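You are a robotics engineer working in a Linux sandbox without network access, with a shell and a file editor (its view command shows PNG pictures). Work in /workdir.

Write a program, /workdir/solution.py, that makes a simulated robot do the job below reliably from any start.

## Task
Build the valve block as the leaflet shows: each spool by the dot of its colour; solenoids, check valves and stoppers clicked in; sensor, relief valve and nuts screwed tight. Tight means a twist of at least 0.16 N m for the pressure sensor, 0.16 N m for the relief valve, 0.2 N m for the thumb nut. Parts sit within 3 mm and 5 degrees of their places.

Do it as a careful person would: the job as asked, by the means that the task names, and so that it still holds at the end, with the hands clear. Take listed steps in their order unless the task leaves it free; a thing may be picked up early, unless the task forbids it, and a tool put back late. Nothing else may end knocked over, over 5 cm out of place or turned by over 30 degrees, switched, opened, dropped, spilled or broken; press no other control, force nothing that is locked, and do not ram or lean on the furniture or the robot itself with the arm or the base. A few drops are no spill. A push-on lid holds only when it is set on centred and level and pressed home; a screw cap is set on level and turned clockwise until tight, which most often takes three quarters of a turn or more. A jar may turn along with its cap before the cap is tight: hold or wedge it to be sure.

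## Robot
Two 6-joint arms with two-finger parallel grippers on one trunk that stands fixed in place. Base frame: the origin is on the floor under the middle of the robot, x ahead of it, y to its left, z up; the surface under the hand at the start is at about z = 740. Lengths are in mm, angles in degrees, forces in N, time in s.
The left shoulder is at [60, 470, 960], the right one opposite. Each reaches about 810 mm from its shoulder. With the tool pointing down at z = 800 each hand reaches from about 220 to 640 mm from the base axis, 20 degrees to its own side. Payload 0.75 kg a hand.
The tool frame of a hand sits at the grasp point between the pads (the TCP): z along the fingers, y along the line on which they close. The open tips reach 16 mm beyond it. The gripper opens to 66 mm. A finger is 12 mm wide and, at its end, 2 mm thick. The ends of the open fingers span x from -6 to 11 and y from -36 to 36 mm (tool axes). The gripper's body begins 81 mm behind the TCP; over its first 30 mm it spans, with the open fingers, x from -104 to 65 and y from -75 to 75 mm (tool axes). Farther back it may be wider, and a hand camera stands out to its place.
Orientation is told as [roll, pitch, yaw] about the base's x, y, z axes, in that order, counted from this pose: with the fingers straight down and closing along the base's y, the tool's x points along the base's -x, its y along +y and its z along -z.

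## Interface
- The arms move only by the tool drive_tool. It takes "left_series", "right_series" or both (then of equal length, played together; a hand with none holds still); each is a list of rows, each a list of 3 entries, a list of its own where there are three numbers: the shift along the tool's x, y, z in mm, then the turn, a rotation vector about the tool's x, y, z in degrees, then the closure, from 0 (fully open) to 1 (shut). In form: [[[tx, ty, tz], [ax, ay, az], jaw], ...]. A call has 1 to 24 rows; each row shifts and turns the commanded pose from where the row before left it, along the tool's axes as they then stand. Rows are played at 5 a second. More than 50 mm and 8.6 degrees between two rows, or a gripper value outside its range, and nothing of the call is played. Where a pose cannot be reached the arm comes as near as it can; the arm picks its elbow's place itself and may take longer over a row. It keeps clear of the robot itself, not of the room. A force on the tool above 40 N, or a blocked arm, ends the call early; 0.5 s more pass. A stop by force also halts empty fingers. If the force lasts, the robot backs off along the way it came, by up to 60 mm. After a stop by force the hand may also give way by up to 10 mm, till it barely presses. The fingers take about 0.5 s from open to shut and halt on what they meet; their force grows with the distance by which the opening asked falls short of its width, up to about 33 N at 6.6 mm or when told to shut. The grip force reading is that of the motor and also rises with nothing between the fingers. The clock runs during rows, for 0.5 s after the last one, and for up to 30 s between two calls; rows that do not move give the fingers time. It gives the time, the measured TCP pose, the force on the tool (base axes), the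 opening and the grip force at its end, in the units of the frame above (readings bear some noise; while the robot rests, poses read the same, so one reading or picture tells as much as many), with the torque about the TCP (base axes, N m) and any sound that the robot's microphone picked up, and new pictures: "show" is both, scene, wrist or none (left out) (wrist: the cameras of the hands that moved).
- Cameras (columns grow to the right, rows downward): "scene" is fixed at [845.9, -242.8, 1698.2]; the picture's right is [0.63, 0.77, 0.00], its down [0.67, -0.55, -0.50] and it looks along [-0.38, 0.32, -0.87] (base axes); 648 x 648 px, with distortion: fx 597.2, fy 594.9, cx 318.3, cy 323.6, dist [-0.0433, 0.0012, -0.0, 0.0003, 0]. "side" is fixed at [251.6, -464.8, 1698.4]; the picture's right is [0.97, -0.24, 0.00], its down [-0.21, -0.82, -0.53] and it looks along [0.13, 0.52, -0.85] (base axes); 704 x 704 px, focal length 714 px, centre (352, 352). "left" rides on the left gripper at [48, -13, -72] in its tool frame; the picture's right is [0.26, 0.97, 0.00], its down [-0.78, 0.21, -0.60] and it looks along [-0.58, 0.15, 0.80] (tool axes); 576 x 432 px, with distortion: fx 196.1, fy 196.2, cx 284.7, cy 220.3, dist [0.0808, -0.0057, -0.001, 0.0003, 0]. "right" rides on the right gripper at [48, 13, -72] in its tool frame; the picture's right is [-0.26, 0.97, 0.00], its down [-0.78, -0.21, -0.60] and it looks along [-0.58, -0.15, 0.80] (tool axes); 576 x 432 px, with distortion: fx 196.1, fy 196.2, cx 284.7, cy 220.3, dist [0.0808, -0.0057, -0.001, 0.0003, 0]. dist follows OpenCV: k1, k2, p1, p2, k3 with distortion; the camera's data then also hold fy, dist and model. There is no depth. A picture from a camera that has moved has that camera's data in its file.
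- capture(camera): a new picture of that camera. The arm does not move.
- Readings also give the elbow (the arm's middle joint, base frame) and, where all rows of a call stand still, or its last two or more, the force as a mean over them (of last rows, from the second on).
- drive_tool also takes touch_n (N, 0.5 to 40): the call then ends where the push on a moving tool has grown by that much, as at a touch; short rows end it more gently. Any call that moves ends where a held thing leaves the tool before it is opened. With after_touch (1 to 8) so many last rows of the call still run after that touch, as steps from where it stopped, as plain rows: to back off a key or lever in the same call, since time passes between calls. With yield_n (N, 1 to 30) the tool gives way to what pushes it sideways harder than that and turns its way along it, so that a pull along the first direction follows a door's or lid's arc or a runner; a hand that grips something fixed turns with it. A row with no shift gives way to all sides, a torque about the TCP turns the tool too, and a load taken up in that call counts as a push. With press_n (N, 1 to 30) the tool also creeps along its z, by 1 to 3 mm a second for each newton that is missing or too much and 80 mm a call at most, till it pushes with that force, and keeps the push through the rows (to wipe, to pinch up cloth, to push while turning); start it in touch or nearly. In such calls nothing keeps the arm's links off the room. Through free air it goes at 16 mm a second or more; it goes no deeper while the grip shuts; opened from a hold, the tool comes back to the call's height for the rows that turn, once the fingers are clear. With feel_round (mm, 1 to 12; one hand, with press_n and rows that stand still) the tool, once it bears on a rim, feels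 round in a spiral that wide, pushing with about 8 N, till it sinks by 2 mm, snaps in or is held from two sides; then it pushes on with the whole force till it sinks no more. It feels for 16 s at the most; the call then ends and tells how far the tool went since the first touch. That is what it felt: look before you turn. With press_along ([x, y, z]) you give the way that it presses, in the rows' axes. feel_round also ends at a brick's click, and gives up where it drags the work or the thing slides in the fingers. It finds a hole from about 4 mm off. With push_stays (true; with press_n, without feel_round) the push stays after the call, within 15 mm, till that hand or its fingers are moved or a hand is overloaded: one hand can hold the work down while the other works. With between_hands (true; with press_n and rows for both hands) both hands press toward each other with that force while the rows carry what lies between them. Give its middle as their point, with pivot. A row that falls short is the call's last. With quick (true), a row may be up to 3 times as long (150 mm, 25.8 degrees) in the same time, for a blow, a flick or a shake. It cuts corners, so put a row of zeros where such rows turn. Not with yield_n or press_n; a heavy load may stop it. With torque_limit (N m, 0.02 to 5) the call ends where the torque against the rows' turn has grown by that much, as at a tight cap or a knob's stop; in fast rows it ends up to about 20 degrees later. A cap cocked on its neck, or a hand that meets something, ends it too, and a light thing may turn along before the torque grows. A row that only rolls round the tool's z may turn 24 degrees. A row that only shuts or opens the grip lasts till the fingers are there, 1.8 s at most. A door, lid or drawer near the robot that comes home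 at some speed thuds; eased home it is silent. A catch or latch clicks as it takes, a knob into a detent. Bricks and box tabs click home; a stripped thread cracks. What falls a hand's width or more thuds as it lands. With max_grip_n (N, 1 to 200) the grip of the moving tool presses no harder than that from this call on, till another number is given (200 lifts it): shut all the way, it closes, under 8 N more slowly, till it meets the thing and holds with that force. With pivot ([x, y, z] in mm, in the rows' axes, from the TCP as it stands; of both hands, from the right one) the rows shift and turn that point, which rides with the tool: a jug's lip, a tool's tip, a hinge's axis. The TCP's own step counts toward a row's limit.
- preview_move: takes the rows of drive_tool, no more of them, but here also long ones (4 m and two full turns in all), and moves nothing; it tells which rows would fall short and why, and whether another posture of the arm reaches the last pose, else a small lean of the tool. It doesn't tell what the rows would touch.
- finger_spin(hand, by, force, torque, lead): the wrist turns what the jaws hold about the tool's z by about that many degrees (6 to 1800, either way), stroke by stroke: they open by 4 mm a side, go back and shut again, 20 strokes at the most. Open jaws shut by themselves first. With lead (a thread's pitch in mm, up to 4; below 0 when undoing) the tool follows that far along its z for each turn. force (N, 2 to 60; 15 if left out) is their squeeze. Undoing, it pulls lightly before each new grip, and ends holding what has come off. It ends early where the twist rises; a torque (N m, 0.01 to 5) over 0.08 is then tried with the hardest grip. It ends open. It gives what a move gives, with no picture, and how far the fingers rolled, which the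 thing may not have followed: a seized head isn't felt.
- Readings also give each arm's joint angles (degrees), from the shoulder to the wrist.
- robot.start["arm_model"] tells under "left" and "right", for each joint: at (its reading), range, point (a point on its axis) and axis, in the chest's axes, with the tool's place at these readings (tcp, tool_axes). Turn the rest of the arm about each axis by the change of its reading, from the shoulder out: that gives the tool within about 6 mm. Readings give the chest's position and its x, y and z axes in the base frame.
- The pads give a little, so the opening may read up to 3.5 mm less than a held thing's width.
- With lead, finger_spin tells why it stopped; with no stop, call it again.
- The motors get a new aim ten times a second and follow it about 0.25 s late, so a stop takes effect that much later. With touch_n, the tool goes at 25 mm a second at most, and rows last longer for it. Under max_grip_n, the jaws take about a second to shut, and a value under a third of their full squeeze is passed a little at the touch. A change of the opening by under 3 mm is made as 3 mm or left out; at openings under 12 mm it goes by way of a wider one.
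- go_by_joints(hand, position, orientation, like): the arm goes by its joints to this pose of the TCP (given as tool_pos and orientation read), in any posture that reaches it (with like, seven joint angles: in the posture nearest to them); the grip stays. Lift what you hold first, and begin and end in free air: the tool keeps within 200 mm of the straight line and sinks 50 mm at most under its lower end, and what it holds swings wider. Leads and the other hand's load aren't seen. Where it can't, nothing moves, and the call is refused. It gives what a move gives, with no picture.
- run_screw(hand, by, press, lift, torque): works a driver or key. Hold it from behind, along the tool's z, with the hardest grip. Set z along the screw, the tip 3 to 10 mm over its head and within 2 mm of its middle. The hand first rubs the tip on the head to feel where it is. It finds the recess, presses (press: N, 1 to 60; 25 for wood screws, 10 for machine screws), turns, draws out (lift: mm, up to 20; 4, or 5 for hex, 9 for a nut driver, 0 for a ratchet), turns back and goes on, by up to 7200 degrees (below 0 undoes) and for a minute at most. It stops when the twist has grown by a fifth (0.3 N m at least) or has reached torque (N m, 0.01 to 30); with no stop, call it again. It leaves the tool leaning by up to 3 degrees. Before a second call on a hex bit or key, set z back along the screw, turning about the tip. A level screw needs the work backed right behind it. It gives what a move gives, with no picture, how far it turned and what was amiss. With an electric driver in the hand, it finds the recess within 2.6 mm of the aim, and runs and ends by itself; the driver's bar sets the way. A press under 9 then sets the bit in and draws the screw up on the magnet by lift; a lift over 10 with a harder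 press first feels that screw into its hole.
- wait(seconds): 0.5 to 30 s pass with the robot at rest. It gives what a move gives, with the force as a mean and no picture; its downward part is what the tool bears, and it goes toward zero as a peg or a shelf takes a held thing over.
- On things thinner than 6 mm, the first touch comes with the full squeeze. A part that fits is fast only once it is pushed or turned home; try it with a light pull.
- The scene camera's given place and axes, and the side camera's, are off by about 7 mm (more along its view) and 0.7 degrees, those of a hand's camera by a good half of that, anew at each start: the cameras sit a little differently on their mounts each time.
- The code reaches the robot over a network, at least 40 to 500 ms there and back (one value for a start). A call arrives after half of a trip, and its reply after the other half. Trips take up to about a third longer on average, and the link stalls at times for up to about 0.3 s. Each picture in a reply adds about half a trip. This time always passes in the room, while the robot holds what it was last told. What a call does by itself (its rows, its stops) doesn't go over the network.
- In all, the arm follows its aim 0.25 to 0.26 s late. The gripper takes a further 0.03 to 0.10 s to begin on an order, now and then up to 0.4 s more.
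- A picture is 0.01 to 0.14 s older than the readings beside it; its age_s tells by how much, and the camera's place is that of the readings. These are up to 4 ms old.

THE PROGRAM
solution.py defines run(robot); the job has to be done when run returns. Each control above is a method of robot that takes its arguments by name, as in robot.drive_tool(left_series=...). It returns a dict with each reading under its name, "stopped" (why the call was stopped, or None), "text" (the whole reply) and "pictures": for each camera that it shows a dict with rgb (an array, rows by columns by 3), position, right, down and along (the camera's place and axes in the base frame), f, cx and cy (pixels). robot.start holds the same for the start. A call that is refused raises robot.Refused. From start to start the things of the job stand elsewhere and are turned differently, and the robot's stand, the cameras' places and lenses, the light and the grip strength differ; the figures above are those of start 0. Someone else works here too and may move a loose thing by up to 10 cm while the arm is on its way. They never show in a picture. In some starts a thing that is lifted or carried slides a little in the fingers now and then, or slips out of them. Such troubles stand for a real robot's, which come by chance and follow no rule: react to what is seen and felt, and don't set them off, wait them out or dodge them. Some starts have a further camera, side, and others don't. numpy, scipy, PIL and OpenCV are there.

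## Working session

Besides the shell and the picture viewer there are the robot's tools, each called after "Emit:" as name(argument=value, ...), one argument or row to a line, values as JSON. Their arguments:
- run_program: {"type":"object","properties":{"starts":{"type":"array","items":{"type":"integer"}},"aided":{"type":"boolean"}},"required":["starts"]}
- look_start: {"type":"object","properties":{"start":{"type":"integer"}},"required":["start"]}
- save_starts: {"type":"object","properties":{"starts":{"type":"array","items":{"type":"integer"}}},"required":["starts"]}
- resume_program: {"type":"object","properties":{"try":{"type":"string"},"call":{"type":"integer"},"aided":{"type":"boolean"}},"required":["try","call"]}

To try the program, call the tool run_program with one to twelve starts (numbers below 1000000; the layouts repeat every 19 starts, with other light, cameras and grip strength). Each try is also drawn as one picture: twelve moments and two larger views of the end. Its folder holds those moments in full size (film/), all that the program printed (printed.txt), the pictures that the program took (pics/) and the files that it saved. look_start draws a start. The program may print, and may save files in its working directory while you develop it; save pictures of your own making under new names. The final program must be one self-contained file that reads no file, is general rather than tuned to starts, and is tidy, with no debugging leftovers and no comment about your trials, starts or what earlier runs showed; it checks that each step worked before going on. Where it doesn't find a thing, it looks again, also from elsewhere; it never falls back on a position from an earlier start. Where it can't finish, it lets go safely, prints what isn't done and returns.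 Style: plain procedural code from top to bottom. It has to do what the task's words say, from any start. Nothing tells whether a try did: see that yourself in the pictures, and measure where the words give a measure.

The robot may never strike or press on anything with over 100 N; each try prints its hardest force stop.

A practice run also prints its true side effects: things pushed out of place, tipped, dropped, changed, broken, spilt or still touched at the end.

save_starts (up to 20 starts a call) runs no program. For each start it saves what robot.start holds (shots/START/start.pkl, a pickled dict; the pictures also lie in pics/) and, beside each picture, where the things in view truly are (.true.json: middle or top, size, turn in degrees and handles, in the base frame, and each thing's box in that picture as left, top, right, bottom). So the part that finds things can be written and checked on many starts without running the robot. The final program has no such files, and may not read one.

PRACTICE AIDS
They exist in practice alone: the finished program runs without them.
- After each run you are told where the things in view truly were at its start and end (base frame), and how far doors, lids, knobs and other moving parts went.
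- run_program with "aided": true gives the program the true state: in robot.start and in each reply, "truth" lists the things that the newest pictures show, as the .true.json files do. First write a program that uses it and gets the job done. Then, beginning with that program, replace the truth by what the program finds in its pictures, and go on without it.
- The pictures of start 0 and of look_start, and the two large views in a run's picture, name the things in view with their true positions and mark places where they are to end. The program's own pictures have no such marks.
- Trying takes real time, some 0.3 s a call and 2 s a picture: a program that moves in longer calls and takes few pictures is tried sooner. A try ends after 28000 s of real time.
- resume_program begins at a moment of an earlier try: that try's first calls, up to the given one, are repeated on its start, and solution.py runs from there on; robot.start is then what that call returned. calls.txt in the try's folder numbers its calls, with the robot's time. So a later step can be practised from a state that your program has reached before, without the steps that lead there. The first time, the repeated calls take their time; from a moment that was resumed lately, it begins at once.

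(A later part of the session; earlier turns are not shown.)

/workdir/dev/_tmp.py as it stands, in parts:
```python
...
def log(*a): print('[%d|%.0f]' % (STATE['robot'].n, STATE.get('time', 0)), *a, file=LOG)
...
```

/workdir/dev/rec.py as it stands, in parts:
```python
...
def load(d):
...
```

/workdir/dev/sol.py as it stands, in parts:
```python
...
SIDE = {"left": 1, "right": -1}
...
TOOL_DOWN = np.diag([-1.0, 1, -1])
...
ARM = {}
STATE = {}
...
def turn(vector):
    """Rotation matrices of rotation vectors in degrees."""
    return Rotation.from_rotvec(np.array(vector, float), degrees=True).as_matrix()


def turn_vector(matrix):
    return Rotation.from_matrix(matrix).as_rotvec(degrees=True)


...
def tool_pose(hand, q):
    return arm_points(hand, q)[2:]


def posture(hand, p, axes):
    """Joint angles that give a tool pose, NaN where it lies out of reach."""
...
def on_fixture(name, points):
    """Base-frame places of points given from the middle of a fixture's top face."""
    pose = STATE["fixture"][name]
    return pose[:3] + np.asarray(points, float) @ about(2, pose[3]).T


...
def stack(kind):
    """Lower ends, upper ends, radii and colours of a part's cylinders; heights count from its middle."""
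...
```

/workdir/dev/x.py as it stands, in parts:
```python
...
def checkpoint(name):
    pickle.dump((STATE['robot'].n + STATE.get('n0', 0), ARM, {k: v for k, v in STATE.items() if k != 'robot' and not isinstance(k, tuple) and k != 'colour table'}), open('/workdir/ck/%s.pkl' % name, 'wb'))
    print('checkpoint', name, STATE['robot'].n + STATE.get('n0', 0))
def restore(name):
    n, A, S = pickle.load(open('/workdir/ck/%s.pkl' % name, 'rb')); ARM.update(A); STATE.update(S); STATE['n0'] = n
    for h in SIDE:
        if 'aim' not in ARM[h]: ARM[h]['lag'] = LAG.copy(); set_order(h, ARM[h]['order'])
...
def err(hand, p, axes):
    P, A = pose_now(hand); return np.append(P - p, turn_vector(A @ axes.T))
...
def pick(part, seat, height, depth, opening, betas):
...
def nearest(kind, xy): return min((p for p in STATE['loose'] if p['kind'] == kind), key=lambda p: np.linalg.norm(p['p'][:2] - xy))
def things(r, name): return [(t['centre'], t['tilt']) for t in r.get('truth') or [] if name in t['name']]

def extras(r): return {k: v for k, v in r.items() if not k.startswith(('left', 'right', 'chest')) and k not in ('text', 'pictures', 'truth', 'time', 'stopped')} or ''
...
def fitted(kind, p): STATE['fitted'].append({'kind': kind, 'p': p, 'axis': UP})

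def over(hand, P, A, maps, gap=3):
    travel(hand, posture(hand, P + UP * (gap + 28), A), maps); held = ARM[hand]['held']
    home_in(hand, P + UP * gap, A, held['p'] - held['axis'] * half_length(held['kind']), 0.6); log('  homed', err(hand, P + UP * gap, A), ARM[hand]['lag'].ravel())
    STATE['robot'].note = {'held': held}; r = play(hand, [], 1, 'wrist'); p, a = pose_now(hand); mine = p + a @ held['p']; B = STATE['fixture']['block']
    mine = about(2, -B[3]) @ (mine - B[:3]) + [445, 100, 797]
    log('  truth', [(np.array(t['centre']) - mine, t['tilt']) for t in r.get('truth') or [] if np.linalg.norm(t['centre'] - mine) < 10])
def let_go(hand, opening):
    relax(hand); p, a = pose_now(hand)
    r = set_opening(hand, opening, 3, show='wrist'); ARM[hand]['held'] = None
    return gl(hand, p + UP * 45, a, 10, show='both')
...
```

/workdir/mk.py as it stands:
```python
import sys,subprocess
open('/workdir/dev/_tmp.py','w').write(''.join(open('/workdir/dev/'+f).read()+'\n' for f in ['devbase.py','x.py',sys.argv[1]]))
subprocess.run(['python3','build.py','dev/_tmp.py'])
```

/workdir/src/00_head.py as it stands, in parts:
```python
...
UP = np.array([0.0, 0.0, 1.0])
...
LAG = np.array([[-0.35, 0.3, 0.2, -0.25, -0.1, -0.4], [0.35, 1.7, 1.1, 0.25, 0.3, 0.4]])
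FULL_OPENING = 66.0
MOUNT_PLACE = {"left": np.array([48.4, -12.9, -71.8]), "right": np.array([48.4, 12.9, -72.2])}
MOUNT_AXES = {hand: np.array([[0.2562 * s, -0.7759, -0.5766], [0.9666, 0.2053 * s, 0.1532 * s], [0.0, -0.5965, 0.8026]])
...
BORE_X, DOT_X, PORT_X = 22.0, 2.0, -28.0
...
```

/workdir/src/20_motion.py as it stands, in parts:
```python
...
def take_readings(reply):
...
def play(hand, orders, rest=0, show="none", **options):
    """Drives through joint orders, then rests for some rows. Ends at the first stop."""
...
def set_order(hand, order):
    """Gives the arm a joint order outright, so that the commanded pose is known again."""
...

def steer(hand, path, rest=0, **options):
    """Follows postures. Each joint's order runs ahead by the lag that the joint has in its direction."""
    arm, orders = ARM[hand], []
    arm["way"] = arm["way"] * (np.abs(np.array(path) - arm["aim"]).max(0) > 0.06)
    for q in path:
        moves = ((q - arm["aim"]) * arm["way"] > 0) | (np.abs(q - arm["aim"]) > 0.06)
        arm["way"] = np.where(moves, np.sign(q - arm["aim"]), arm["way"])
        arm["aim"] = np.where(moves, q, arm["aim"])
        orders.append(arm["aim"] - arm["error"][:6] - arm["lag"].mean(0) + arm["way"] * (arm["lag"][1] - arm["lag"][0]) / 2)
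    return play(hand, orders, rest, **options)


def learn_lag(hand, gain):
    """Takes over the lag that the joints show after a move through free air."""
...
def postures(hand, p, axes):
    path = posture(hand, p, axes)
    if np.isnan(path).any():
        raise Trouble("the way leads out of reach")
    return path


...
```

```bash
cd /workdir && cat runs/012_start0/log.txt | cut -c1-170 | head -150
```

```text
[2|280] plan strainer left -8 8.0 [ 33.  57.  48.   4.  67. -29.] 18.0 [38. 24. 99.  0. 49. -3.]
[5|291] refined [-0.13 -0.3  -0.6 ] 0.4626342397036653 0.5525993151914698 [-0.  0.  1.]
[11|301]   homed [-0.61  0.44 -1.17  0.25  0.27  0.08] [-0.27  0.74  0.09 -0.36 -0.23 -0.43  0.26  2.2   1.22  0.12  0.24  0.45]
[13|304] grip 6.4 33.0 [ 0.11 -0.16  0.25 -0.02 -0.23 -0.28]
[13|304] in hand [ 5.86 -0.12 27.53] [-0.14  0.   -0.99] planned [ 5.57  0.   27.32] [-0.14  0.   -0.99]
[14|305]   glide left [-1.15 -0.5  -1.93  0.07  0.19 -0.32] F [-0.1  0.7 -1.7] w 6.4 None 
[15|306]   glide left [-0.21 -0.39 -0.46  0.14 -0.02  0.02] F [-0.5  0.5 -2.3] w 6.4 None 
[22|319]   homed [ 0.34  0.1  -0.1  -0.3  -0.07  0.12] [-0.23  0.52 -0.01 -0.39 -0.16 -0.59  0.19  1.84  1.09  0.29  0.28  0.56]
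[23|319]   truth [(array([ 0.07,  0.51, -0.3 ]), 0)]
[24|321]   press -5 [ 0.5  -0.85 -2.9  -0.25 -0.04  0.05] F [0.1 0.5 3.6] w 6.4 None 
[25|322]   press -12 [  0.18  -0.4  -11.9   -0.13  -0.     0.01] F [ 0.6 -0.3  0.9] w 6.4 None 
[26|323]   press -20 [  0.47  -0.43 -19.33  -0.13   0.05   0.03] F [ 0.2 -0.4  0.8] w 6.4 None 
[27|324]   press -26 [  0.42  -0.38 -25.65  -0.11   0.04   0.01] F [-0.6 -0.2  1.2] w 6.4 None 
[30|328]   glide left [ 0.08 -0.43  0.78 -0.1  -0.05  0.05] F [-0.5  0.1 -1.5] w 20.4 None 
[30|328] [([417.0, 190.0, 784.0], 0)]
[30|328] plan stopper right -22 18.0 [  43.   45.   81.   16.   71. -144.] 18.0 [56. 59. 40.  2. 58. -4.]
[33|339] refined [-0.09 -0.07  1.05] 0.11716748392076329 0.5612079018028386 [ 0. -0.  1.]
[37|346]   homed [-0.38  0.28 -0.28 -0.14  0.16 -0.04] [-0.28  0.31  0.27 -0.34 -0.49 -0.42  0.23  1.78  0.94  0.1  -0.22  0.25]
[39|349] grip 13.4 33.3 [-0.34  1.02 -0.19  0.23  0.14  0.4 ]
[39|349] in hand [ 5.61  1.08 16.47] [-0.38 -0.   -0.93] planned [ 5.34  0.   16.79] [-0.37  0.   -0.93]
[40|350]   glide right [ 0.51  1.04 -0.19  0.2  -0.15  0.12] F [ 2.2  2.8 -1.4] w 13.4 None 
[41|352]   glide right [-0.9   0.12 -1.41 -0.2   0.39  0.1 ] F [ 0.9  0.2 -0.6] w 13.4 None 
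[52|373]   homed [ 0.5  -0.33 -0.26 -0.06  0.16 -0.15] [-0.22  0.66  0.38 -0.27 -0.15 -0.29  0.27  2.43  1.06  0.07  0.07  0.44]
[53|374]   truth [(array([-0.27,  0.54, -2.06]), 2)]
[54|375]   press -2 [ 0.84  0.38 -0.06  0.07 -0.02  0.06] F [0.6 0.3 3.6] w 13.4 None 
[55|376]   press -6 [ 0.31  0.74 -0.11  0.07 -0.02  0.11] F [-3.  -3.7  8.6] w 13.4 None 
[56|377]   press -10 [ 0.81  1.3  -0.16  0.33 -0.17  0.11] F [-3.7 -4.7 12.3] w 13.4 None 
[57|378]   press -14 [ 0.83  1.47 -0.15  0.37 -0.3   0.28] F [-4.6 -8.7 15.4] w 13.4 None 
[58|379]   press -18 [ 1.13  1.66 -0.    0.55 -0.49  0.21] F [ -7.  -10.3  17.8] w 13.4 None 
[59|380]   press -22 [ 1.17  1.82 -0.38  0.81 -0.63  0.11] F [ -7.3 -11.6  19.8] w 13.4 None 
[60|382]   press -26 [ 1.51  2.23 -0.17  1.1  -0.45  0.12] F [ -9.4 -14.3  21.6] w 13.4 None 
[61|383]   press -30 [ 2.68  4.49  0.69  1.53 -1.1   0.26] F [-11.1 -16.6  22.5] w 13.7 None 
[64|387]   glide right [ 0.08 -0.89  0.04 -0.26  0.06 -0.25] F [ 0.8  0.8 -1.2] w 25.5 None 
[64|387] [([542.0, 52.0, 751.0], 0), ([418.0, 84.0, 802.0], 20)]
[64|387] plan check valve right -52 1.5 [ 69.  52.  76. -43.  66. -74.] 8.0 [ 66.  46.  78. -71.  37.  99.]
[66|394] refined [-0.94  0.65 -2.61] 5.4166268503214114 0.6310696285957975 [-0.98  0.21  0.  ]
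[70|401]   homed [-0.38 -0.26 -0.46 -0.31  0.29  0.09] [-0.33  0.43  0.18 -0.14 -0.3  -0.11  0.31  2.2   0.77  0.43 -0.05  0.27]
[72|404] grip 15.4 33.2 [ 0.55  0.36  2.32 -0.09 -0.19 -0.04]
[72|404] in hand [ 9.    0.02 18.77] [-0.79  0.   -0.62] planned [10.88  0.   17.16] [-0.79  0.   -0.62]
[73|406]   glide right [-0.48  0.69  0.77  0.47  0.06 -0.21] F [ 0.8  2.8 -2.5] w 15.4 None 
[74|407]   glide right [-0.75 -0.06  1.82  0.47  0.04 -0.12] F [ 0.9  2.4 -1.7] w 15.4 None 
[88|433]   homed [ 0.44  0.32  0.62  0.25 -0.24  0.09] [-0.27  0.63  0.28  0.03 -0.17 -0.63  0.27  2.31  0.67  0.83  0.18  0.29]
[89|434]   truth [(array([-0.51, -0.46, -1.67]), 0)]
[90|435]   press -2 [ 0.65  0.39 -0.99  0.23 -0.34  0.09] F [-0.2 -2.1  2.4] w 15.4 None 
[91|436]   press -6 [ 0.8   0.75 -3.81  0.16 -0.4   0.15] F [-0.5 -1.6  2. ] w 15.4 None 
[92|437]   press -10 [ 0.74  1.05 -4.99  0.22 -0.46  0.01] F [-3.8 -4.4  5.1] w 15.4 None 
[93|438]   press -14 [ 1.29  1.3  -5.79  0.47 -0.75 -0.07] F [-3.9 -7.8  6.9] w 15.4 None 
[94|440]   press -18 [ 1.82  1.47 -6.47  0.45 -0.96 -0.08] F [-5.8 -8.2  9.7] w 15.4 None 
[95|441]   press -22 [ 3.16  2.3  -6.67  0.53 -1.27 -0.22] F [ -6.6 -10.7  12. ] w 15.4 None 
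[96|442]   press -26 [ 3.65  2.54 -6.88  0.78 -1.47 -0.29] F [-11.  -14.5  17.2] w 15.4 None 
[97|443]   press -30 [ 4.77  2.37 -8.19  0.88 -1.81 -0.26] F [-10.6 -15.5  19.2] w 15.7 None 
[98|444]   press -34 [  6.45   3.16 -10.84   1.    -1.97  -0.32] F [ -8.  -12.   17.3] w 15.7 None 
[99|445]   press -38 [  7.71   3.56 -13.     1.26  -2.09  -0.31] F [ -7.3 -10.5  18.5] w 15.4 None 
[102|449]   glide right [-0.29 -0.88 -1.17 -0.55  0.08  0.08] F [-0.6 -0.6 -1.7] w 26.3 None 
[102|449] [([414.0, 45.0, 807.0], 14), ([357.0, -234.0, 748.0], 90)]
[102|449] plan relief valve right -8 18.0 [34. 45. 71.  1. 52. -6.] 12.0 [53. 54. 43. -0. 75.  3.]
[104|458] refined [-1.7  -1.51 -1.1 ] 4.368702773468713 0.6573979355362007 [-0. -0.  1.]
[110|469]   homed [ 0.2   0.71  1.14  0.38  0.05 -0.21] [-0.18  0.52  0.32 -0.43 -0.13 -0.57  0.18  2.18  0.93  0.33  0.02  0.38]
[112|472] grip 25.5 32.7 [ 0.87  0.07  1.25  0.05 -0.01 -0.09]
[112|472] in hand [ 6.83  0.48 29.92] [-0.14  0.   -0.99] planned [ 5.92  0.   28.8 ] [-0.14  0.   -0.99]
[113|473]   glide right [-0.9  -1.09 -2.71 -0.15  0.34 -0.07] F [ 0.7  0.6 -2.6] w 25.5 None 
[114|475]   glide right [-1.15 -1.19 -2.73 -0.02  0.25 -0.48] F [ 0.6  0.5 -1.5] w 25.5 None 
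[119|483]   homed [-0.26 -0.01  0.68 -0.07  0.01 -0.28] [-0.27  0.75  0.37  0.01  0.08 -0.37  0.14  2.53  0.77  0.37  0.18  0.13]
[120|484]   truth []
[121|485]   press -2 [ 0.22  0.68 -1.07  0.01 -0.05 -0.28] F [-0.4 -0.6  0. ] w 25.5 None 
[122|486]   press -6 [-0.02  0.35 -5.96 -0.11  0.04 -0.28] F [-1.6 -1.8  0.3] w 25.5 None 
[123|488]   press -10 [ 0.21  0.73 -9.66  0.05 -0.08 -0.27] F [0.3 0.9 0.2] w 25.5 None 
[124|489]   press -14 [ -0.31   0.18 -14.74  -0.15   0.07  -0.27] F [-0.8 -2.1 -0.6] w 25.5 None 
[125|490]   press -18 [  0.32   0.82 -15.41   0.09  -0.11  -0.27] F [-0.6 -0.3  1.7] w 25.5 None 
[126|491]   press -22 [  0.53   0.9  -15.49   0.13  -0.14  -0.27] F [-2.5 -3.9  6.6] w 25.5 None 
[129|495]   glide right [ 0.42 -0.06  1.81 -0.06 -0.08 -0.09] F [ 2.1  2.5 -0.1] w 39.5 None 
[129|495] []
[138|515]   glide left [ 0.53 -0.85  3.03 -0.13 -0.34 -0.17] F [-0.5 -0.1  1.3] w 38.6 None 
[139|517] stroke 0 25.5 [-0.73 -0.76 -0.03  0.01  0.1  -0.15] [51.87 57.97 37.66  0.08 84.44 76.71]
[140|518]     30 [-0.77 -0.22 -0.67 -0.    0.04  0.17] Fz 9.2 Tz 0.08 w 25.5 None 
[141|520]     60 [-0.64  0.13 -0.68  0.07 -0.03  0.16] Fz 6.8 Tz 0.04 w 25.5 None 
[142|522]     90 [-0.08  0.58 -0.47  0.09 -0.02  0.18] Fz 2.3 Tz 0.04 w 25.5 None 
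[143|523]     120 [ 0.18  0.54 -0.57  0.07 -0.05  0.06] Fz -0.3 Tz 0.05 w 25.5 None 
[144|524]     150 [ 0.55  0.16 -0.62 -0.04 -0.13  0.22] Fz 2.1 Tz 0.05 w 25.5 None 
[146|527]   part [-27.46 -90.17  12.92] []
[148|533] stroke 1 25.5 [ 0.66 -0.03  2.25 -0.15  0.07  0.09] [51.69 57.82 37.63  0.15 84.49 76.77]
[149|534]     180 [ 0.6   0.04  1.91 -0.22 -0.02  0.42] Fz 8.1 Tz 0.07 w 25.5 None 
[150|536]     210 [ 0.28 -0.53  2.08 -0.29 -0.04  0.31] Fz 4.3 Tz 0.10 w 25.5 None 
[151|537]     240 [ 0.18 -0.58  2.08 -0.3  -0.02  0.44] Fz -1.3 Tz 0.05 w 25.5 None 
[152|539]     270 [ 0.06 -0.55  1.62 -0.22  0.03  0.07] Fz -1.3 Tz 0.05 w 25.5 None 
[153|540]     300 [-0.04 -0.5   1.57 -0.22  0.04  0.33] Fz 1.1 Tz 0.04 w 25.5 None 
[155|542]   part [-27.46 -90.17  12.24] []
[157|548] stroke 2 25.5 [ 0.04 -0.34 -2.65  0.06 -0.16 -0.14] [51.86 58.02 38.3  -0.16 83.62 76.74]
[158|550]     330 [ 0.16 -0.42 -2.77 -0.08 -0.28  0.03] Fz 9.5 Tz 0.09 w 25.5 None 
[159|552]     360 [ 0.46 -0.41 -2.57 -0.28 -0.32  0.39] Fz -1.4 Tz 0.04 w 25.5 None 
[160|553]     390 [ 0.12 -0.33 -2.86 -0.24 -0.16  0.02] Fz -3.6 Tz 0.08 w 25.5 None 
[161|554]     420 [ 0.14 -0.36 -3.15 -0.13 -0.06  0.39] Fz -1.0 Tz 0.05 w 25.5 None 
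[162|556]     450 [ 0.26 -0.35 -3.49 -0.05  0.   -0.06] Fz -1.3 Tz 0.05 w 25.5 None 
[164|558]   part [-27.46 -90.17  11.4 ] []
[166|564] stroke 3 25.5 [ 0.15 -0.16  0.88 -0.03 -0.03  0.  ] [51.79 57.89 38.05 -0.01 84.02 76.8 ]
[167|566]     480 [ 0.49 -0.24  0.78 -0.06 -0.16  0.32] Fz 6.6 Tz 0.07 w 25.5 None 
[168|567]     510 [ 0.45 -0.29  0.74 -0.1  -0.14  0.31] Fz 2.0 Tz 0.09 w 25.5 None 
[169|569]     540 [ 0.31 -0.4   0.65 -0.13 -0.04  0.04] Fz 2.8 Tz 0.04 w 25.5 None 
[170|570]     570 [ 0.09 -0.14  0.33 -0.09 -0.03  0.52] Fz 1.5 Tz 0.06 w 25.5 None 
[171|572]     600 [ 0.2  -0.33  0.29 -0.14 -0.03  0.58] Fz 2.7 Tz 0.07 w 25.5 None 
[173|574]   part [-27.46 -90.17  10.8 ] []
[175|580] stroke 4 25.5 [ 0.72 -0.06 -0.15 -0.06 -0.17  0.01] [51.77 57.92 38.3  -0.1  83.63 76.79]
[176|581]     630 [ 0.64 -0.3  -0.32 -0.19 -0.26  0.34] Fz 9.4 Tz 0.09 w 25.5 None 
[177|583]     660 [ 0.43 -0.53 -0.05 -0.25 -0.21  0.08] Fz -3.6 Tz 0.06 w 25.5 None 
[178|584]     690 [ 0.28 -0.57 -0.34 -0.26 -0.11  0.16] Fz -3.7 Tz 0.06 w 25.5 None 
[179|586]     720 [ 0.13 -0.61 -0.64 -0.3  -0.05  0.45] Fz 5.3 Tz 0.07 w 25.5 None 
[180|588]     750 [ 0.12 -0.73 -0.41 -0.26  0.    0.15] Fz 0.3 Tz 0.05 w 25.5 None 
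[182|590]   part [-27.46 -90.17  10.54] []
[184|596] stroke 5 25.5 [ 0.83 -0.16  2.47  0.02 -0.19 -0.01] [51.79 57.95 37.79 -0.16 84.16 76.8 ]
[185|597]     780 [ 0.96 -0.28  2.04 -0.07 -0.28  0.22] Fz 9.1 Tz 0.07 w 25.5 None 
[186|599]     810 [ 0.78 -0.59  2.   -0.18 -0.22  0.16] Fz -0.2 Tz 0.07 w 25.5 None 
[187|600]     840 [ 0.48 -0.73  1.65 -0.23 -0.16  0.2 ] Fz 2.0 Tz 0.11 w 25.5 None 
[188|602]     870 [ 0.09 -0.7   1.71 -0.26 -0.05  0.18] Fz 0.1 Tz 0.08 w 25.5 None 
[189|603]     900 [-0.19 -0.5   1.36 -0.21  0.04  0.54] Fz 0.7 Tz 0.11 w 25.5 None 
[191|606]   part [-27.46 -90.17   9.43] []
[193|611] stroke 6 25.5 [-0.16 -0.46 -3.26  0.21  0.06 -0.28] [51.86 58.53 37.97 -0.09 83.7  76.59]
[194|613]     930 [ 0.46 -0.19 -3.13  0.03 -0.09 -0.01] Fz 9.1 Tz 0.07 w 25.5 None 
[195|614]     960 [ 0.47 -0.32 -3.25 -0.11 -0.21 -0.01] Fz 4.7 Tz 0.02 w 25.5 None 
[196|616]     990 [ 0.47 -0.31 -3.52  0.01 -0.08  0.  ] Fz 0.7 Tz 0.06 w 25.2 None 
[197|618]     1020 [ 0.37 -0.21 -3.54 -0.06 -0.11  0.09] Fz 0.0 Tz 0.09 w 25.2 None 
[198|619]     1050 [ 0.34 -0.12 -3.62 -0.01 -0.03  0.3 ] Fz 0.6 Tz 0.04 w 25.2 None 
[200|621]   part [-27.46 -90.17   9.07] []
[202|628] stroke 7 25.5 [ 0.18 -0.2   4.04 -0.08 -0.06 -0.29] [51.79 57.79 38.08  0.   84.03 76.49]
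[203|629]     1080 [ 0.34 -0.34  4.   -0.12 -0.05  0.92] Fz -0.2 Tz 0.43 w 25.5 None 
[204|630]     1110 [ 1.61 -1.12  4.16 -0.52 -0.21  0.92] Fz 0.3 Tz 0.34 w 25.8 None 
[205|632]     1140 [ 0.91 -1.69  4.06 -0.49 -0.2   0.35] Fz 0.3 Tz 0.18 w 25.5 None 
[206|634]     1170 [ 0.35 -0.39  4.   -0.17 -0.05  0.87] Fz 0.1 Tz 0.40 w 25.5 None 
[207|635]     1200 [-0.63 -1.56  4.01 -0.28 -0.03  0.63] Fz 2.7 Tz 0.37 w 25.8 None 
[209|637]   part [-27.46 -90.17   9.04] []
[211|643] stroke 8 25.5 [-0.01 -0.43 -1.01  0.11 -0.07  0.01] [51.86 58.26 38.14 -0.12 83.65 76.89]
[212|644]     1230 [ 1.17 -0.21 -1.65 -0.12 -0.06  0.84] Fz 4.6 Tz 0.41 w 25.5 None 
[213|646]     1260 [ 1.32 -0.71 -2.36 -0.3  -0.07  1.04] Fz -1.6 Tz 0.35 w 25.8 None 
[214|648]     1290 [ 0.88 -1.64 -2.71 -0.49 -0.21  0.28] Fz 6.1 Tz 0.19 w 25.5 None 
[215|649]     1320 [ 0.12  0.2  -3.61 -0.05 -0.06  0.9 ] Fz -4.3 Tz 0.38 w 25.5 None 
[216|651]     1350 [-0.28 -1.05 -3.87 -0.45  0.07  0.94] Fz 6.0 Tz 0.42 w 25.8 None 
[218|653]   part [-27.46 -90.17   6.18] []
[220|659] stroke 9 25.5 [ 0.81 -0.23  1.21  0.05 -0.05  0.01] [51.77 58.37 38.04 -0.07 83.59 76.79]
[221|660]     1380 [ 1.46 -0.16  0.25 -0.12 -0.1   1.  ] Fz 1.9 Tz 0.41 w 25.5 None 
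[222|662]     1410 [ 1.64 -0.97 -0.68 -0.48 -0.25  0.81] Fz 2.2 Tz 0.37 w 25.8 None 
[223|663]     1440 [ 0.39 -0.81 -1.08 -0.35 -0.05  0.44] Fz 7.4 Tz 0.19 w 25.5 None 
[224|665]     1470 [ 0.31 -1.03 -0.87 -0.33 -0.07  0.81] Fz 0.1 Tz 0.45 w 25.5 None 
[225|666]     1500 [ 1.97  2.01 -0.59  0.18 -0.05  0.6 ] Fz 1.0 Tz 0.16 w 25.5 None 
[227|669]   part [-27.46 -90.17   4.37] []
[228|670]   glide left [-0.05  1.08  0.79  0.21 -0.11 -0.07] F [-0.5  0.  -1.1] w 38.6 None 
```

```bash
cd /workdir && cat > t22.py <<'EOF'
from dev.off import *
def jac(hand,q):
    d=np.vstack([np.zeros(6),np.eye(6)*.01]); p,A=tool_pose(hand,q+d)
    return np.hstack([(p[1:]-p[0])/np.radians(.01)/1000, turn_vector(A[1:]@A[0].T)/.01])
rows=[]
for d,ck in (('runs/012_start0','s2'),('runs/011_start0','s2')):
    L=load(d); n,A,S=pickle.load(open(f'ck/{ck}.pkl','rb')); ARM.update(A); STATE.update(S); C={}
    for e in L[1:]:
        if e['name']=='go_by_joints':
            C[e['kw']['hand']]=(np.array(e['kw']['position']),Rotation.from_euler('xyz',e['kw']['orientation'],degrees=True).as_matrix()@TOOL_DOWN)
        if e['name']!='drive_tool': continue
        take_readings(e['rep'])
        for h in SIDE:
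            if h+'_series' in e['kw']:
                p,a=C[h]
                for r in e['kw'][h+'_series']: p=p+a@r[0]; a=a@turn(r[1])
                C[h]=p,a; r=ARM[h]['read']; J=jac(h,r); w=np.append(ARM[h]['force'],ARM[h]['torque'])
                rows.append(np.concatenate([[SIDE[h]],r-posture(h,p,a),J@w,J[:,2],w]))
R=np.array(rows)
for j in range(6):
  for h in (1,-1):
    m=R[:,0]==h; lag,tau,g=R[m,1+j],R[m,7+j],R[m,13+j]
    X=np.stack([tau,np.ones(m.sum())],1); w=1+3*(np.abs(tau)>2*tau.std()); c=np.linalg.lstsq(X*w[:,None],lag*w,rcond=None)[0]
    print(j+1,h,'tau range %.2f %.2f'%(tau.min(),tau.max()),'deg/Nm,const',c,'res %.3f'%(lag-X@c).std())
m=np.linalg.norm(R[:,19:22],axis=1)>9
for r in R[m]: print(r[0],r[1:7],r[7:13],r[19:25])
EOF
python3 t22.py
```

```text
1 1 tau range -0.96 0.93 deg/Nm,const [ 0.08 -0.04] res 0.154
1 -1 tau range -0.94 0.76 deg/Nm,const [0.14 0.04] res 0.179
2 1 tau range -5.87 2.97 deg/Nm,const [0.18 1.24] res 0.500
2 -1 tau range -11.74 1.55 deg/Nm,const [0.25 1.31] res 0.656
3 1 tau range -3.27 2.16 deg/Nm,const [0.16 0.52] res 0.396
3 -1 tau range -3.55 1.28 deg/Nm,const [0.19 0.53] res 0.366
4 1 tau range -0.31 0.50 deg/Nm,const [ 0.19 -0.01] res 0.153
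4 -1 tau range -0.89 0.29 deg/Nm,const [0.04 0.16] res 0.302
5 1 tau range -1.33 1.31 deg/Nm,const [0.16 0.01] res 0.252
5 -1 tau range -1.11 2.74 deg/Nm,const [0.48 0.12] res 0.307
6 1 tau range -0.10 0.45 deg/Nm,const [3.03 0.03] res 0.341
6 -1 tau range -0.21 0.06 deg/Nm,const [ 5.89 -0.07] res 0.328
-1.0 [ 0.01  0.5  -0.43 -0.01  0.98 -0.08] [ 0.34 -4.82 -1.86  0.1   0.44 -0.02] [-3.   -3.7   8.6  -0.14  0.08  0.02]
-1.0 [ 0.    0.15 -0.43  0.01  1.02 -0.1 ] [ 0.37 -6.99 -2.83  0.09  0.49 -0.04] [-3.7  -4.7  12.3  -0.24  0.11  0.03]
-1.0 [ 0.02 -0.21 -0.48 -0.    1.33  0.16] [-0.65 -8.48 -3.04 -0.08  0.99  0.06] [-4.6  -8.7  15.4  -0.22  0.17 -0.05]
-1.0 [ 0.02 -0.69 -0.26 -0.1   1.33 -0.12] [ 0.18 -9.56 -3.16  0.09  1.43 -0.03] [ -7.   -10.3   17.8   -0.34   0.23   0.04]
-1.0 [ 0.03 -1.28  0.27 -0.09  1.09 -0.03] [ -0.14 -10.67  -3.55  -0.     1.53  -0.02] [ -7.3  -11.6   19.8   -0.38   0.23   0.02]
-1.0 [-0.07 -1.55  0.04  0.05  1.46 -0.22] [ -0.02 -11.38  -3.4    0.05   2.03   0.04] [ -9.4  -14.3   21.6   -0.4    0.22  -0.04]
-1.0 [ 0.03 -1.78 -0.27 -0.07  1.28  0.2 ] [  0.13 -11.74  -3.21   0.04   2.34  -0.01] [-11.1  -16.6   22.5   -0.34   0.16   0.  ]
-1.0 [ 0.06 -0.01  0.38  0.3   0.55 -0.36] [-0.76 -2.9   0.3  -0.05  1.29 -0.09] [-3.9  -7.8   6.9  -0.12  0.07  0.03]
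-1.0 [ 0.06 -0.32  0.6   0.45  0.75 -0.73] [ 0.03 -4.44 -0.34 -0.18  1.35 -0.09] [-5.8  -8.2   9.7  -0.14  0.05 -0.01]
-1.0 [ 0.06 -0.48  0.26  0.62  1.08 -1.11] [-0.52 -5.34 -0.23 -0.29  1.95 -0.21] [ -6.6  -10.7   12.    -0.33   0.03  -0.06]
-1.0 [ 0.04 -0.88  0.37  0.54  1.17 -1.04] [ 0.33 -7.86 -0.55 -0.32  2.46 -0.16] [-11.   -14.5   17.2   -0.29   0.01  -0.1 ]
-1.0 [-0.02 -1.13  0.51  0.12  1.23 -0.85] [-0.23 -9.04 -1.1  -0.5   2.74 -0.14] [-10.6  -15.5   19.2   -0.23  -0.03  -0.08]
-1.0 [-0.11 -1.06  0.15  0.18  1.29 -1.03] [-0.32 -8.5  -1.74 -0.63  2.27 -0.1 ] [ -8.   -12.    17.3   -0.18  -0.04  -0.08]
-1.0 [-0.23 -1.2   0.14 -0.04  1.15 -0.86] [-0.14 -9.5  -2.68 -0.89  2.14 -0.11] [ -7.3  -10.5   18.5   -0.16  -0.09  -0.07]
1.0 [0.06 0.5  0.09 0.02 0.46 0.61] [ 0.46 -5.29 -2.8   0.14 -0.01  0.07] [ 0.   -1.5   9.2   0.14  0.19  0.08]
1.0 [ 0.1   0.38  0.23 -0.19  0.19  0.52] [-0.05 -5.67 -3.27 -0.14 -0.34  0.07] [ 1.7  -2.3   9.5   0.21  0.12  0.09]
1.0 [ 0.02  0.34  0.31 -0.11  0.06  0.73] [-0.12 -5.58 -3.19 -0.19 -0.29  0.07] [ 1.7  -2.1   9.4   0.24  0.11  0.09]
1.0 [ 0.02  0.55 -0.06 -0.19  0.31  0.61] [ 0.02 -5.36 -3.   -0.1  -0.21  0.06] [ 1.2  -1.8   9.1   0.19  0.13  0.07]
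1.0 [ 0.02  0.62 -0.32 -0.11  0.69  0.39] [-0.12 -4.74 -1.84 -0.31  0.78  0.05] [-1.6   2.2   9.1   0.31 -0.03  0.07]
1.0 [-0.31 -0.55 -0.3   0.04  0.51  0.1 ] [-0.12 -5.87 -2.3  -0.07  0.58  0.02] [-3.1   2.7  14.3   0.14  0.18  0.03]
1.0 [-0.31 -0.52 -0.11 -0.09  0.54  0.16] [-0.43 -5.13 -1.99 -0.18  0.37  0.01] [-2.2   2.9  12.3   0.04  0.03  0.01]
```

```bash
cd /workdir && python3 - <<'EOF'
s=open('src/20_motion.py').read()
s=s.replace('''def steer(hand, path, rest=0, **options):
    """Follows postures. Each joint's order runs ahead by the lag that the joint has in its direction."""
''','''def give(hand, q, push):
    """How far the joints give way under a downward push of the fingertips with so many newtons."""
    p, axes = tool_pose(hand, q + np.vstack([np.zeros(6), np.eye(6) * 0.01]))
    height = (p + axes @ GRIP_POINT)[:, 2]
    return COMPLIANCE * push * (height[1:] - height[0]) / np.radians(0.01) / 1000


def steer(hand, path, rest=0, push=0.0, **options):
    """Follows postures. Each joint's order runs ahead by the lag that it has in its direction and by what it gives under a push."""
''')
s=s.replace('''    return play(hand, orders, rest, **options)


def learn_lag''','''    if np.any(push):
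        orders = [order - give(hand, q, force) for order, q, force in zip(orders, path, np.broadcast_to(push, len(path)))]
    return play(hand, orders, rest, **options)


def learn_lag''')
open('src/20_motion.py','w').write(s)
s=open('src/00_head.py').read()
s=s.replace("FULL_OPENING = 66.0\n","COMPLIANCE = np.array([0.29, 0.27, 0.29, 0.57, 0.57, 2.5])  # degrees per N m\nGRIP_POINT = np.array([3.0, 0.0, 9.0])\nFULL_OPENING = 66.0\n")
open('src/00_head.py','w').write(s)
s=open('dev/x.py').read()
s+='''
def shove(hand, P, A, seat, most=34):
    force = 0; z = err(hand, P, A)[2]
    for k in range(25):
        f0 = force; tz = max(z - 3, seat - 1)
        r = steer(hand, postures(hand, P + UP * np.linspace(z, tz, 3)[1:, None], A), push=force)
        z1 = err(hand, P, A)[2]; log('  shove', force, err(hand, P, A), 'F', ARM[hand]['force'], 'T', ARM[hand]['torque'], 'w', ARM[hand]['width'], r['stopped'], extras(r))
        if r['stopped'] or extras(r) or force > most: break
        if z1 > z - 1: force += 4
        z = z1
'''
open('dev/x.py','w').write(s)
EOF
cat > dev/e4.py <<'EOF'
BET = [0, 8, -8, 15, -15, 22, -22, 30, -30]
def experiment():
    restore('s3')
    part = nearest('stopper', [344, -133]); mouth = on_fixture('block', [PORT_X, -18, 0])
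    hand, P, A, maps = pick(part, mouth + UP * 10.75, 17, 11, 30, BET)
    over(hand, P, A, maps); shove(hand, P, A, -8); r = let_go(hand, 26); log(things(r, 'stopper')); fitted('stopper', mouth + UP * 3)
    part = nearest('check valve', [363, -65]); mouth = on_fixture('block', [PORT_X, -54, 0])
    hand, P, A, maps = pick(part, mouth + UP * 15, 25, 11, 30, [38, -38, 45, -45, 52, -52])
    over(hand, P, A, maps); shove(hand, P, A, -18); r = let_go(hand, 26); log(things(r, 'check')); fitted('check valve', mouth - UP * 3)
    part = nearest('stopper', [542, 52]); mouth = on_fixture('block', [PORT_X, 18, 0])
    hand, P, A, maps = pick(part, mouth + UP * 10.75, 17, 11, 30, BET); P = P + [2, 1, 0]
    over(hand, P, A, maps)
    r = play(hand, [], 3, press_n=25, feel_round=4, press_along=(A.T @ -UP).tolist()); log(err(hand, P, A), ARM[hand]['force'], r['stopped'], extras(r))
    r = set_order(hand, ARM[hand]['read'] - ARM[hand]['lag'].mean(0)); log(err(hand, P, A), ARM[hand]['force'], r['stopped'], extras(r))
    r = let_go(hand, 26); log(things(r, 'stopper')); fitted('stopper', mouth + UP * 3)
    checkpoint('s4')
EOF
python3 mk.py e4.py
```

```text
(no output)
```

Emit:
resume_program(
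  try="012_start0",
  call=163,
  aided=true,
)

```text
start 0: the program ran to its end; ended at 526 s after 102 calls; force stops 0; side effects: none; picture: runs/013_start0/film.png
truly, at the start (base frame, mm): red spool middle [460.0, 346.0, 768.0], turned -90.0 degrees; blue spool middle [609.0, 486.0, 764.0], turned -44.0 degrees; red spool middle [485.0, 253.0, 764.0], turned -166.0 degrees; blue spool middle [460.0, 404.0, 768.0], turned -90.0 degrees; oil strainer middle [553.0, 138.0, 763.0], turned -94.0 degrees; retaining strap middle [320.0, 100.0, 758.0], turned -90.0 degrees; shift solenoid middle [675.0, 340.0, 754.0], turned -20.0 degrees; shift solenoid middle [277.0, 328.0, 754.0], turned 5.0 degrees; shift solenoid middle [353.0, 258.0, 754.0], turned 97.0 degrees; shift solenoid middle [597.0, 97.0, 754.0], turned -82.0 degrees; check valve middle [363.0, -65.0, 748.0], turned -12.0 degrees; port stopper middle [542.0, 52.0, 751.0], turned -148.0 degrees; thumb nut middle [305.0, -83.0, 753.0], turned -144.0 degrees; check valve middle [357.0, -234.0, 748.0], turned -83.0 degrees; port stopper middle [344.0, -133.0, 751.0], turned -49.0 degrees; thumb nut middle [351.0, -300.0, 753.0], turned -10.0 degrees
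truly, at the end (base frame, mm): red spool middle [467.0, 78.0, 784.0], turned -111.0 degrees; blue spool middle [467.0, 34.0, 784.0], turned -94.0 degrees; blue spool middle [467.0, 122.0, 784.0], turned -112.0 degrees; oil strainer middle [417.0, 190.0, 784.0], turned -74.0 degrees; retaining strap middle [320.0, 100.0, 758.0], turned -90.0 degrees; shift solenoid middle [675.0, 340.0, 754.0], turned -20.0 degrees; shift solenoid middle [277.0, 328.0, 754.0], turned 5.0 degrees; shift solenoid middle [467.0, 166.0, 820.0], turned 95.0 degrees; shift solenoid middle [597.0, 97.0, 754.0], turned -82.0 degrees; check valve middle [351.0, -68.0, 748.0], turned -73.0 degrees; port stopper middle [417.0, 118.0, 798.0], turned -7.0 degrees; thumb nut middle [305.0, -83.0, 753.0], turned -144.0 degrees; check valve middle [357.0, -234.0, 748.0], turned -83.0 degrees; port stopper middle [417.0, 82.0, 798.0], turned -171.0 degrees; thumb nut middle [351.0, -300.0, 753.0], turned -10.0 degrees; pressure sensor middle [623.0, -261.0, 753.0], turned -139.0 degrees
checkpoint s4 265
```

```bash
cd /workdir && cat runs/013_start0/log.txt | cut -c1-420 | grep -v glide
```

```text
[0|328] plan stopper right -22 18.0 [  43.   45.   81.   16.   71. -144.] 18.0 [56. 59. 40.  2. 58. -4.]
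[3|339] refined [0.3  0.02 1.26] 0.10121738314760871 0.5520887354558243 [ 0. -0.  1.]
[11|352]   homed [-0.43  0.92  0.43 -0.06 -0.09  0.06] [-0.28  0.39  0.25 -0.33 -0.28 -0.51  0.23  1.93  0.95 -0.   -0.14  0.34]
[13|356] grip 13.4 32.9 [-0.64  1.69 -0.2   0.21  0.05  0.15]
[13|356] in hand [ 5.87  1.75 16.36] [-0.38 -0.   -0.93] planned [ 5.34  0.   16.79] [-0.37  0.   -0.93]
[28|383]   homed [-0.55 -0.4   0.36  0.15 -0.05 -0.12] [-0.26  0.8   0.12 -0.06 -0.02 -0.38  0.25  2.5   0.86  0.16  0.23  0.29]
[29|384]   truth [(array([ 0.11,  0.65, -2.53]), 1)]
[30|385]   shove 0 [ 0.04 -0.63 -1.08 -0.17 -0.11  0.01] F [ 0.  -1.2  1. ] T [-0.02  0.05  0.01] w 13.4 None 
[31|386]   shove 0 [ 0.04 -0.28 -2.06 -0.02 -0.14 -0.  ] F [-0.6 -0.8  1.6] T [-0.03  0.03  0.  ] w 13.4 None 
[32|387]   shove 4 [-0.01 -0.69 -6.32 -0.37  0.06  0.03] F [-2.8 -4.4  5.4] T [-0.02  0.01  0.01] w 13.4 None 
[33|388]   shove 4 [ 0.19  0.02 -6.87  0.   -0.1   0.01] F [-0.9 -1.5 12.7] T [-0.1   0.02  0.01] w 13.4 None 
[34|390]   shove 8 [ 0.16 -0.07 -7.17  0.   -0.1  -0.04] F [-1.3 -2.4 15.1] T [-0.12  0.03  0.02] w 13.4 None 
[35|391]   shove 12 [ 0.3  -0.18 -7.16  0.04 -0.23 -0.  ] F [-1.2 -1.9 17.8] T [-0.02  0.05  0.02] w 13.4 None 
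[36|392]   shove 16 [ 0.12 -0.42 -7.7  -0.18 -0.11  0.  ] F [-0.9 -1.7 19.7] T [-0.02 -0.01  0.04] w 13.4 None {'heard': 'snap'}
[39|396] [([542.0, 52.0, 751.0], 0), ([417.0, 82.0, 798.0], 0)]
[39|396] plan check valve right -52 1.5 [ 69.  52.  76. -43.  66. -74.] 8.0 [ 66.  46.  78. -71.  37.  99.]
[41|403] refined [-0.75  0.14 -2.85] 5.844862273101697 0.632634139722416 [-0.98  0.2  -0.  ]
[45|410]   homed [-0.23 -0.2   0.71  0.1  -0.04  0.07] [-0.33  0.56  0.2   0.1  -0.25 -0.41  0.17  2.1   0.66  0.35  0.01  0.06]
[47|414] grip 15.7 32.9 [ 0.54  0.64  2.31  0.12 -0.28 -0.1 ]
[47|414] in hand [ 9.01  0.31 18.84] [-0.79  0.   -0.62] planned [10.88  0.   17.16] [-0.79  0.   -0.62]
[61|440]   homed [ 0.07  0.59  0.23  0.03 -0.05  0.21] [-0.24 -0.43 -0.13  0.1  -0.29 -0.61  0.22  1.18  0.22  0.77  0.16  0.1 ]
[62|441]   truth []
[63|442]   shove 0 [ 0.31  2.15  2.97  0.53 -0.17  0.29] F [ 0.5 -0.6  1.1] T [0.03 0.   0.02] w 0.0 None 
[64|443]   shove 4 [-1.47 -0.95 -5.99 -0.23  0.38  0.24] F [0.7 0.2 0.7] T [-0.07  0.02 -0.01] w 0.0 None 
[65|444]   shove 4 [ -1.69  -2.55 -16.67  -0.62   0.53   0.12] F [-0.6 -2.5  2.3] T [0.03 0.05 0.01] w 0.0 None 
[66|445]   shove 4 [ -0.19  -0.31 -19.43  -0.27  -0.1    0.32] F [-1.4 -3.7  7.7] T [-0.01  0.01 -0.02] w 0.0 None 
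[67|446]   shove 4 [ -0.19  -0.32 -19.48  -0.21  -0.07   0.28] F [-1.7  0.   4.3] T [-0.05 -0.01 -0.05] w 0.0 None 
[68|448]   shove 8 [ -0.08  -0.2  -19.43  -0.21  -0.23   0.43] F [-1.   0.2  9.5] T [-0.09 -0.03 -0.08] w 0.0 None 
[69|449]   shove 12 [ -0.13  -0.24 -19.46  -0.23  -0.21   0.44] F [-1.1 -0.7 11.4] T [-0.01  0.01 -0.02] w 0.0 None 
[70|450]   shove 16 [ -0.08  -0.29 -19.46  -0.39  -0.28   0.58] F [ 0.8  2.  15. ] T [-0.05 -0.14 -0.04] w 0.0 None 
[71|451]   shove 20 [  0.1   -0.36 -19.28  -0.44  -0.43   0.54] F [ 0.5  0.1 19.6] T [-0.08 -0.14 -0.09] w 0.0 None 
[72|452]   shove 24 [  0.15  -0.36 -19.28  -0.51  -0.45   0.63] F [ 0.2  0.3 24.2] T [ 0.01 -0.09  0.03] w 0.0 None 
[73|453]   shove 28 [  0.2   -0.32 -19.2   -0.55  -0.5    0.67] F [ 0.   1.  28.3] T [-0.03 -0.08 -0.06] w 0.0 None 
[74|454]   shove 32 [  0.29  -0.28 -19.12  -0.6   -0.55   0.76] F [ 0.8  2.  31.7] T [-0.06 -0.13 -0.12] w 0.0 None 
[75|455]   shove 36 [  0.29  -0.53 -19.3   -0.56  -0.59   0.68] F [ 0.4  1.3 37. ] T [-0.02 -0.06 -0.01] w 0.0 None 
[78|464] [([351.0, -68.0, 748.0], 80), ([357.0, -234.0, 748.0], 90)]
[78|464] plan stopper left -30 8.0 [ 33.  64.  45.  30.  58. -71.] 8.0 [ 56.  44.  72. -30.  74. 117.]
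[81|477] refined [0.47 0.11 1.19] 0.1303004826798473 0.6189252013808978 [-0.  0.  1.]
[85|484]   homed [-0.15  0.58 -0.45  0.05  0.23  0.06] [-0.1   0.47  0.41 -0.4  -0.1  -0.33  0.39  2.19  1.14  0.02 -0.    0.56]
[87|487] grip 13.7 32.7 [ 1.15 -0.26  0.64 -0.15 -0.04  0.01]
[87|487] in hand [ 6.72 -1.16 16.82] [-0.5   0.   -0.86] planned [ 6.12  0.   16.41] [-0.5   0.   -0.87]
[96|505]   homed [ 0.06  0.41  0.4  -0.03 -0.3  -0.04] [-0.32  0.51 -0.28  0.1  -0.08 -0.62  0.38  1.93  1.02  0.77  0.4   0.27]
[97|506]   truth [(array([-0.11,  0.56, -2.06]), 2)]
[98|520] [-2.44 -1.34 -8.64 -0.03 -1.4  -0.54] [-1.8 -0.4  2.7] stopped in row 3 (left hand): it sank and bears again, or is held from two sides; the commanded pose is now the measured one {'the left tool went since the first touch': [-2.4, -1.3, -9.4], 'heard': 'snap', 'stopped in row 3 (left hand)': 'it sank and bears again, or is held from two sides; the commanded pose is now the measured one'}
[99|521] [-2.49 -1.34 -8.64 -0.05 -1.43 -0.51] [-1.4 -0.7  0.1] None 
[102|526] [([417.0, 118.0, 798.0], 0), ([417.0, 82.0, 798.0], 0)]
```

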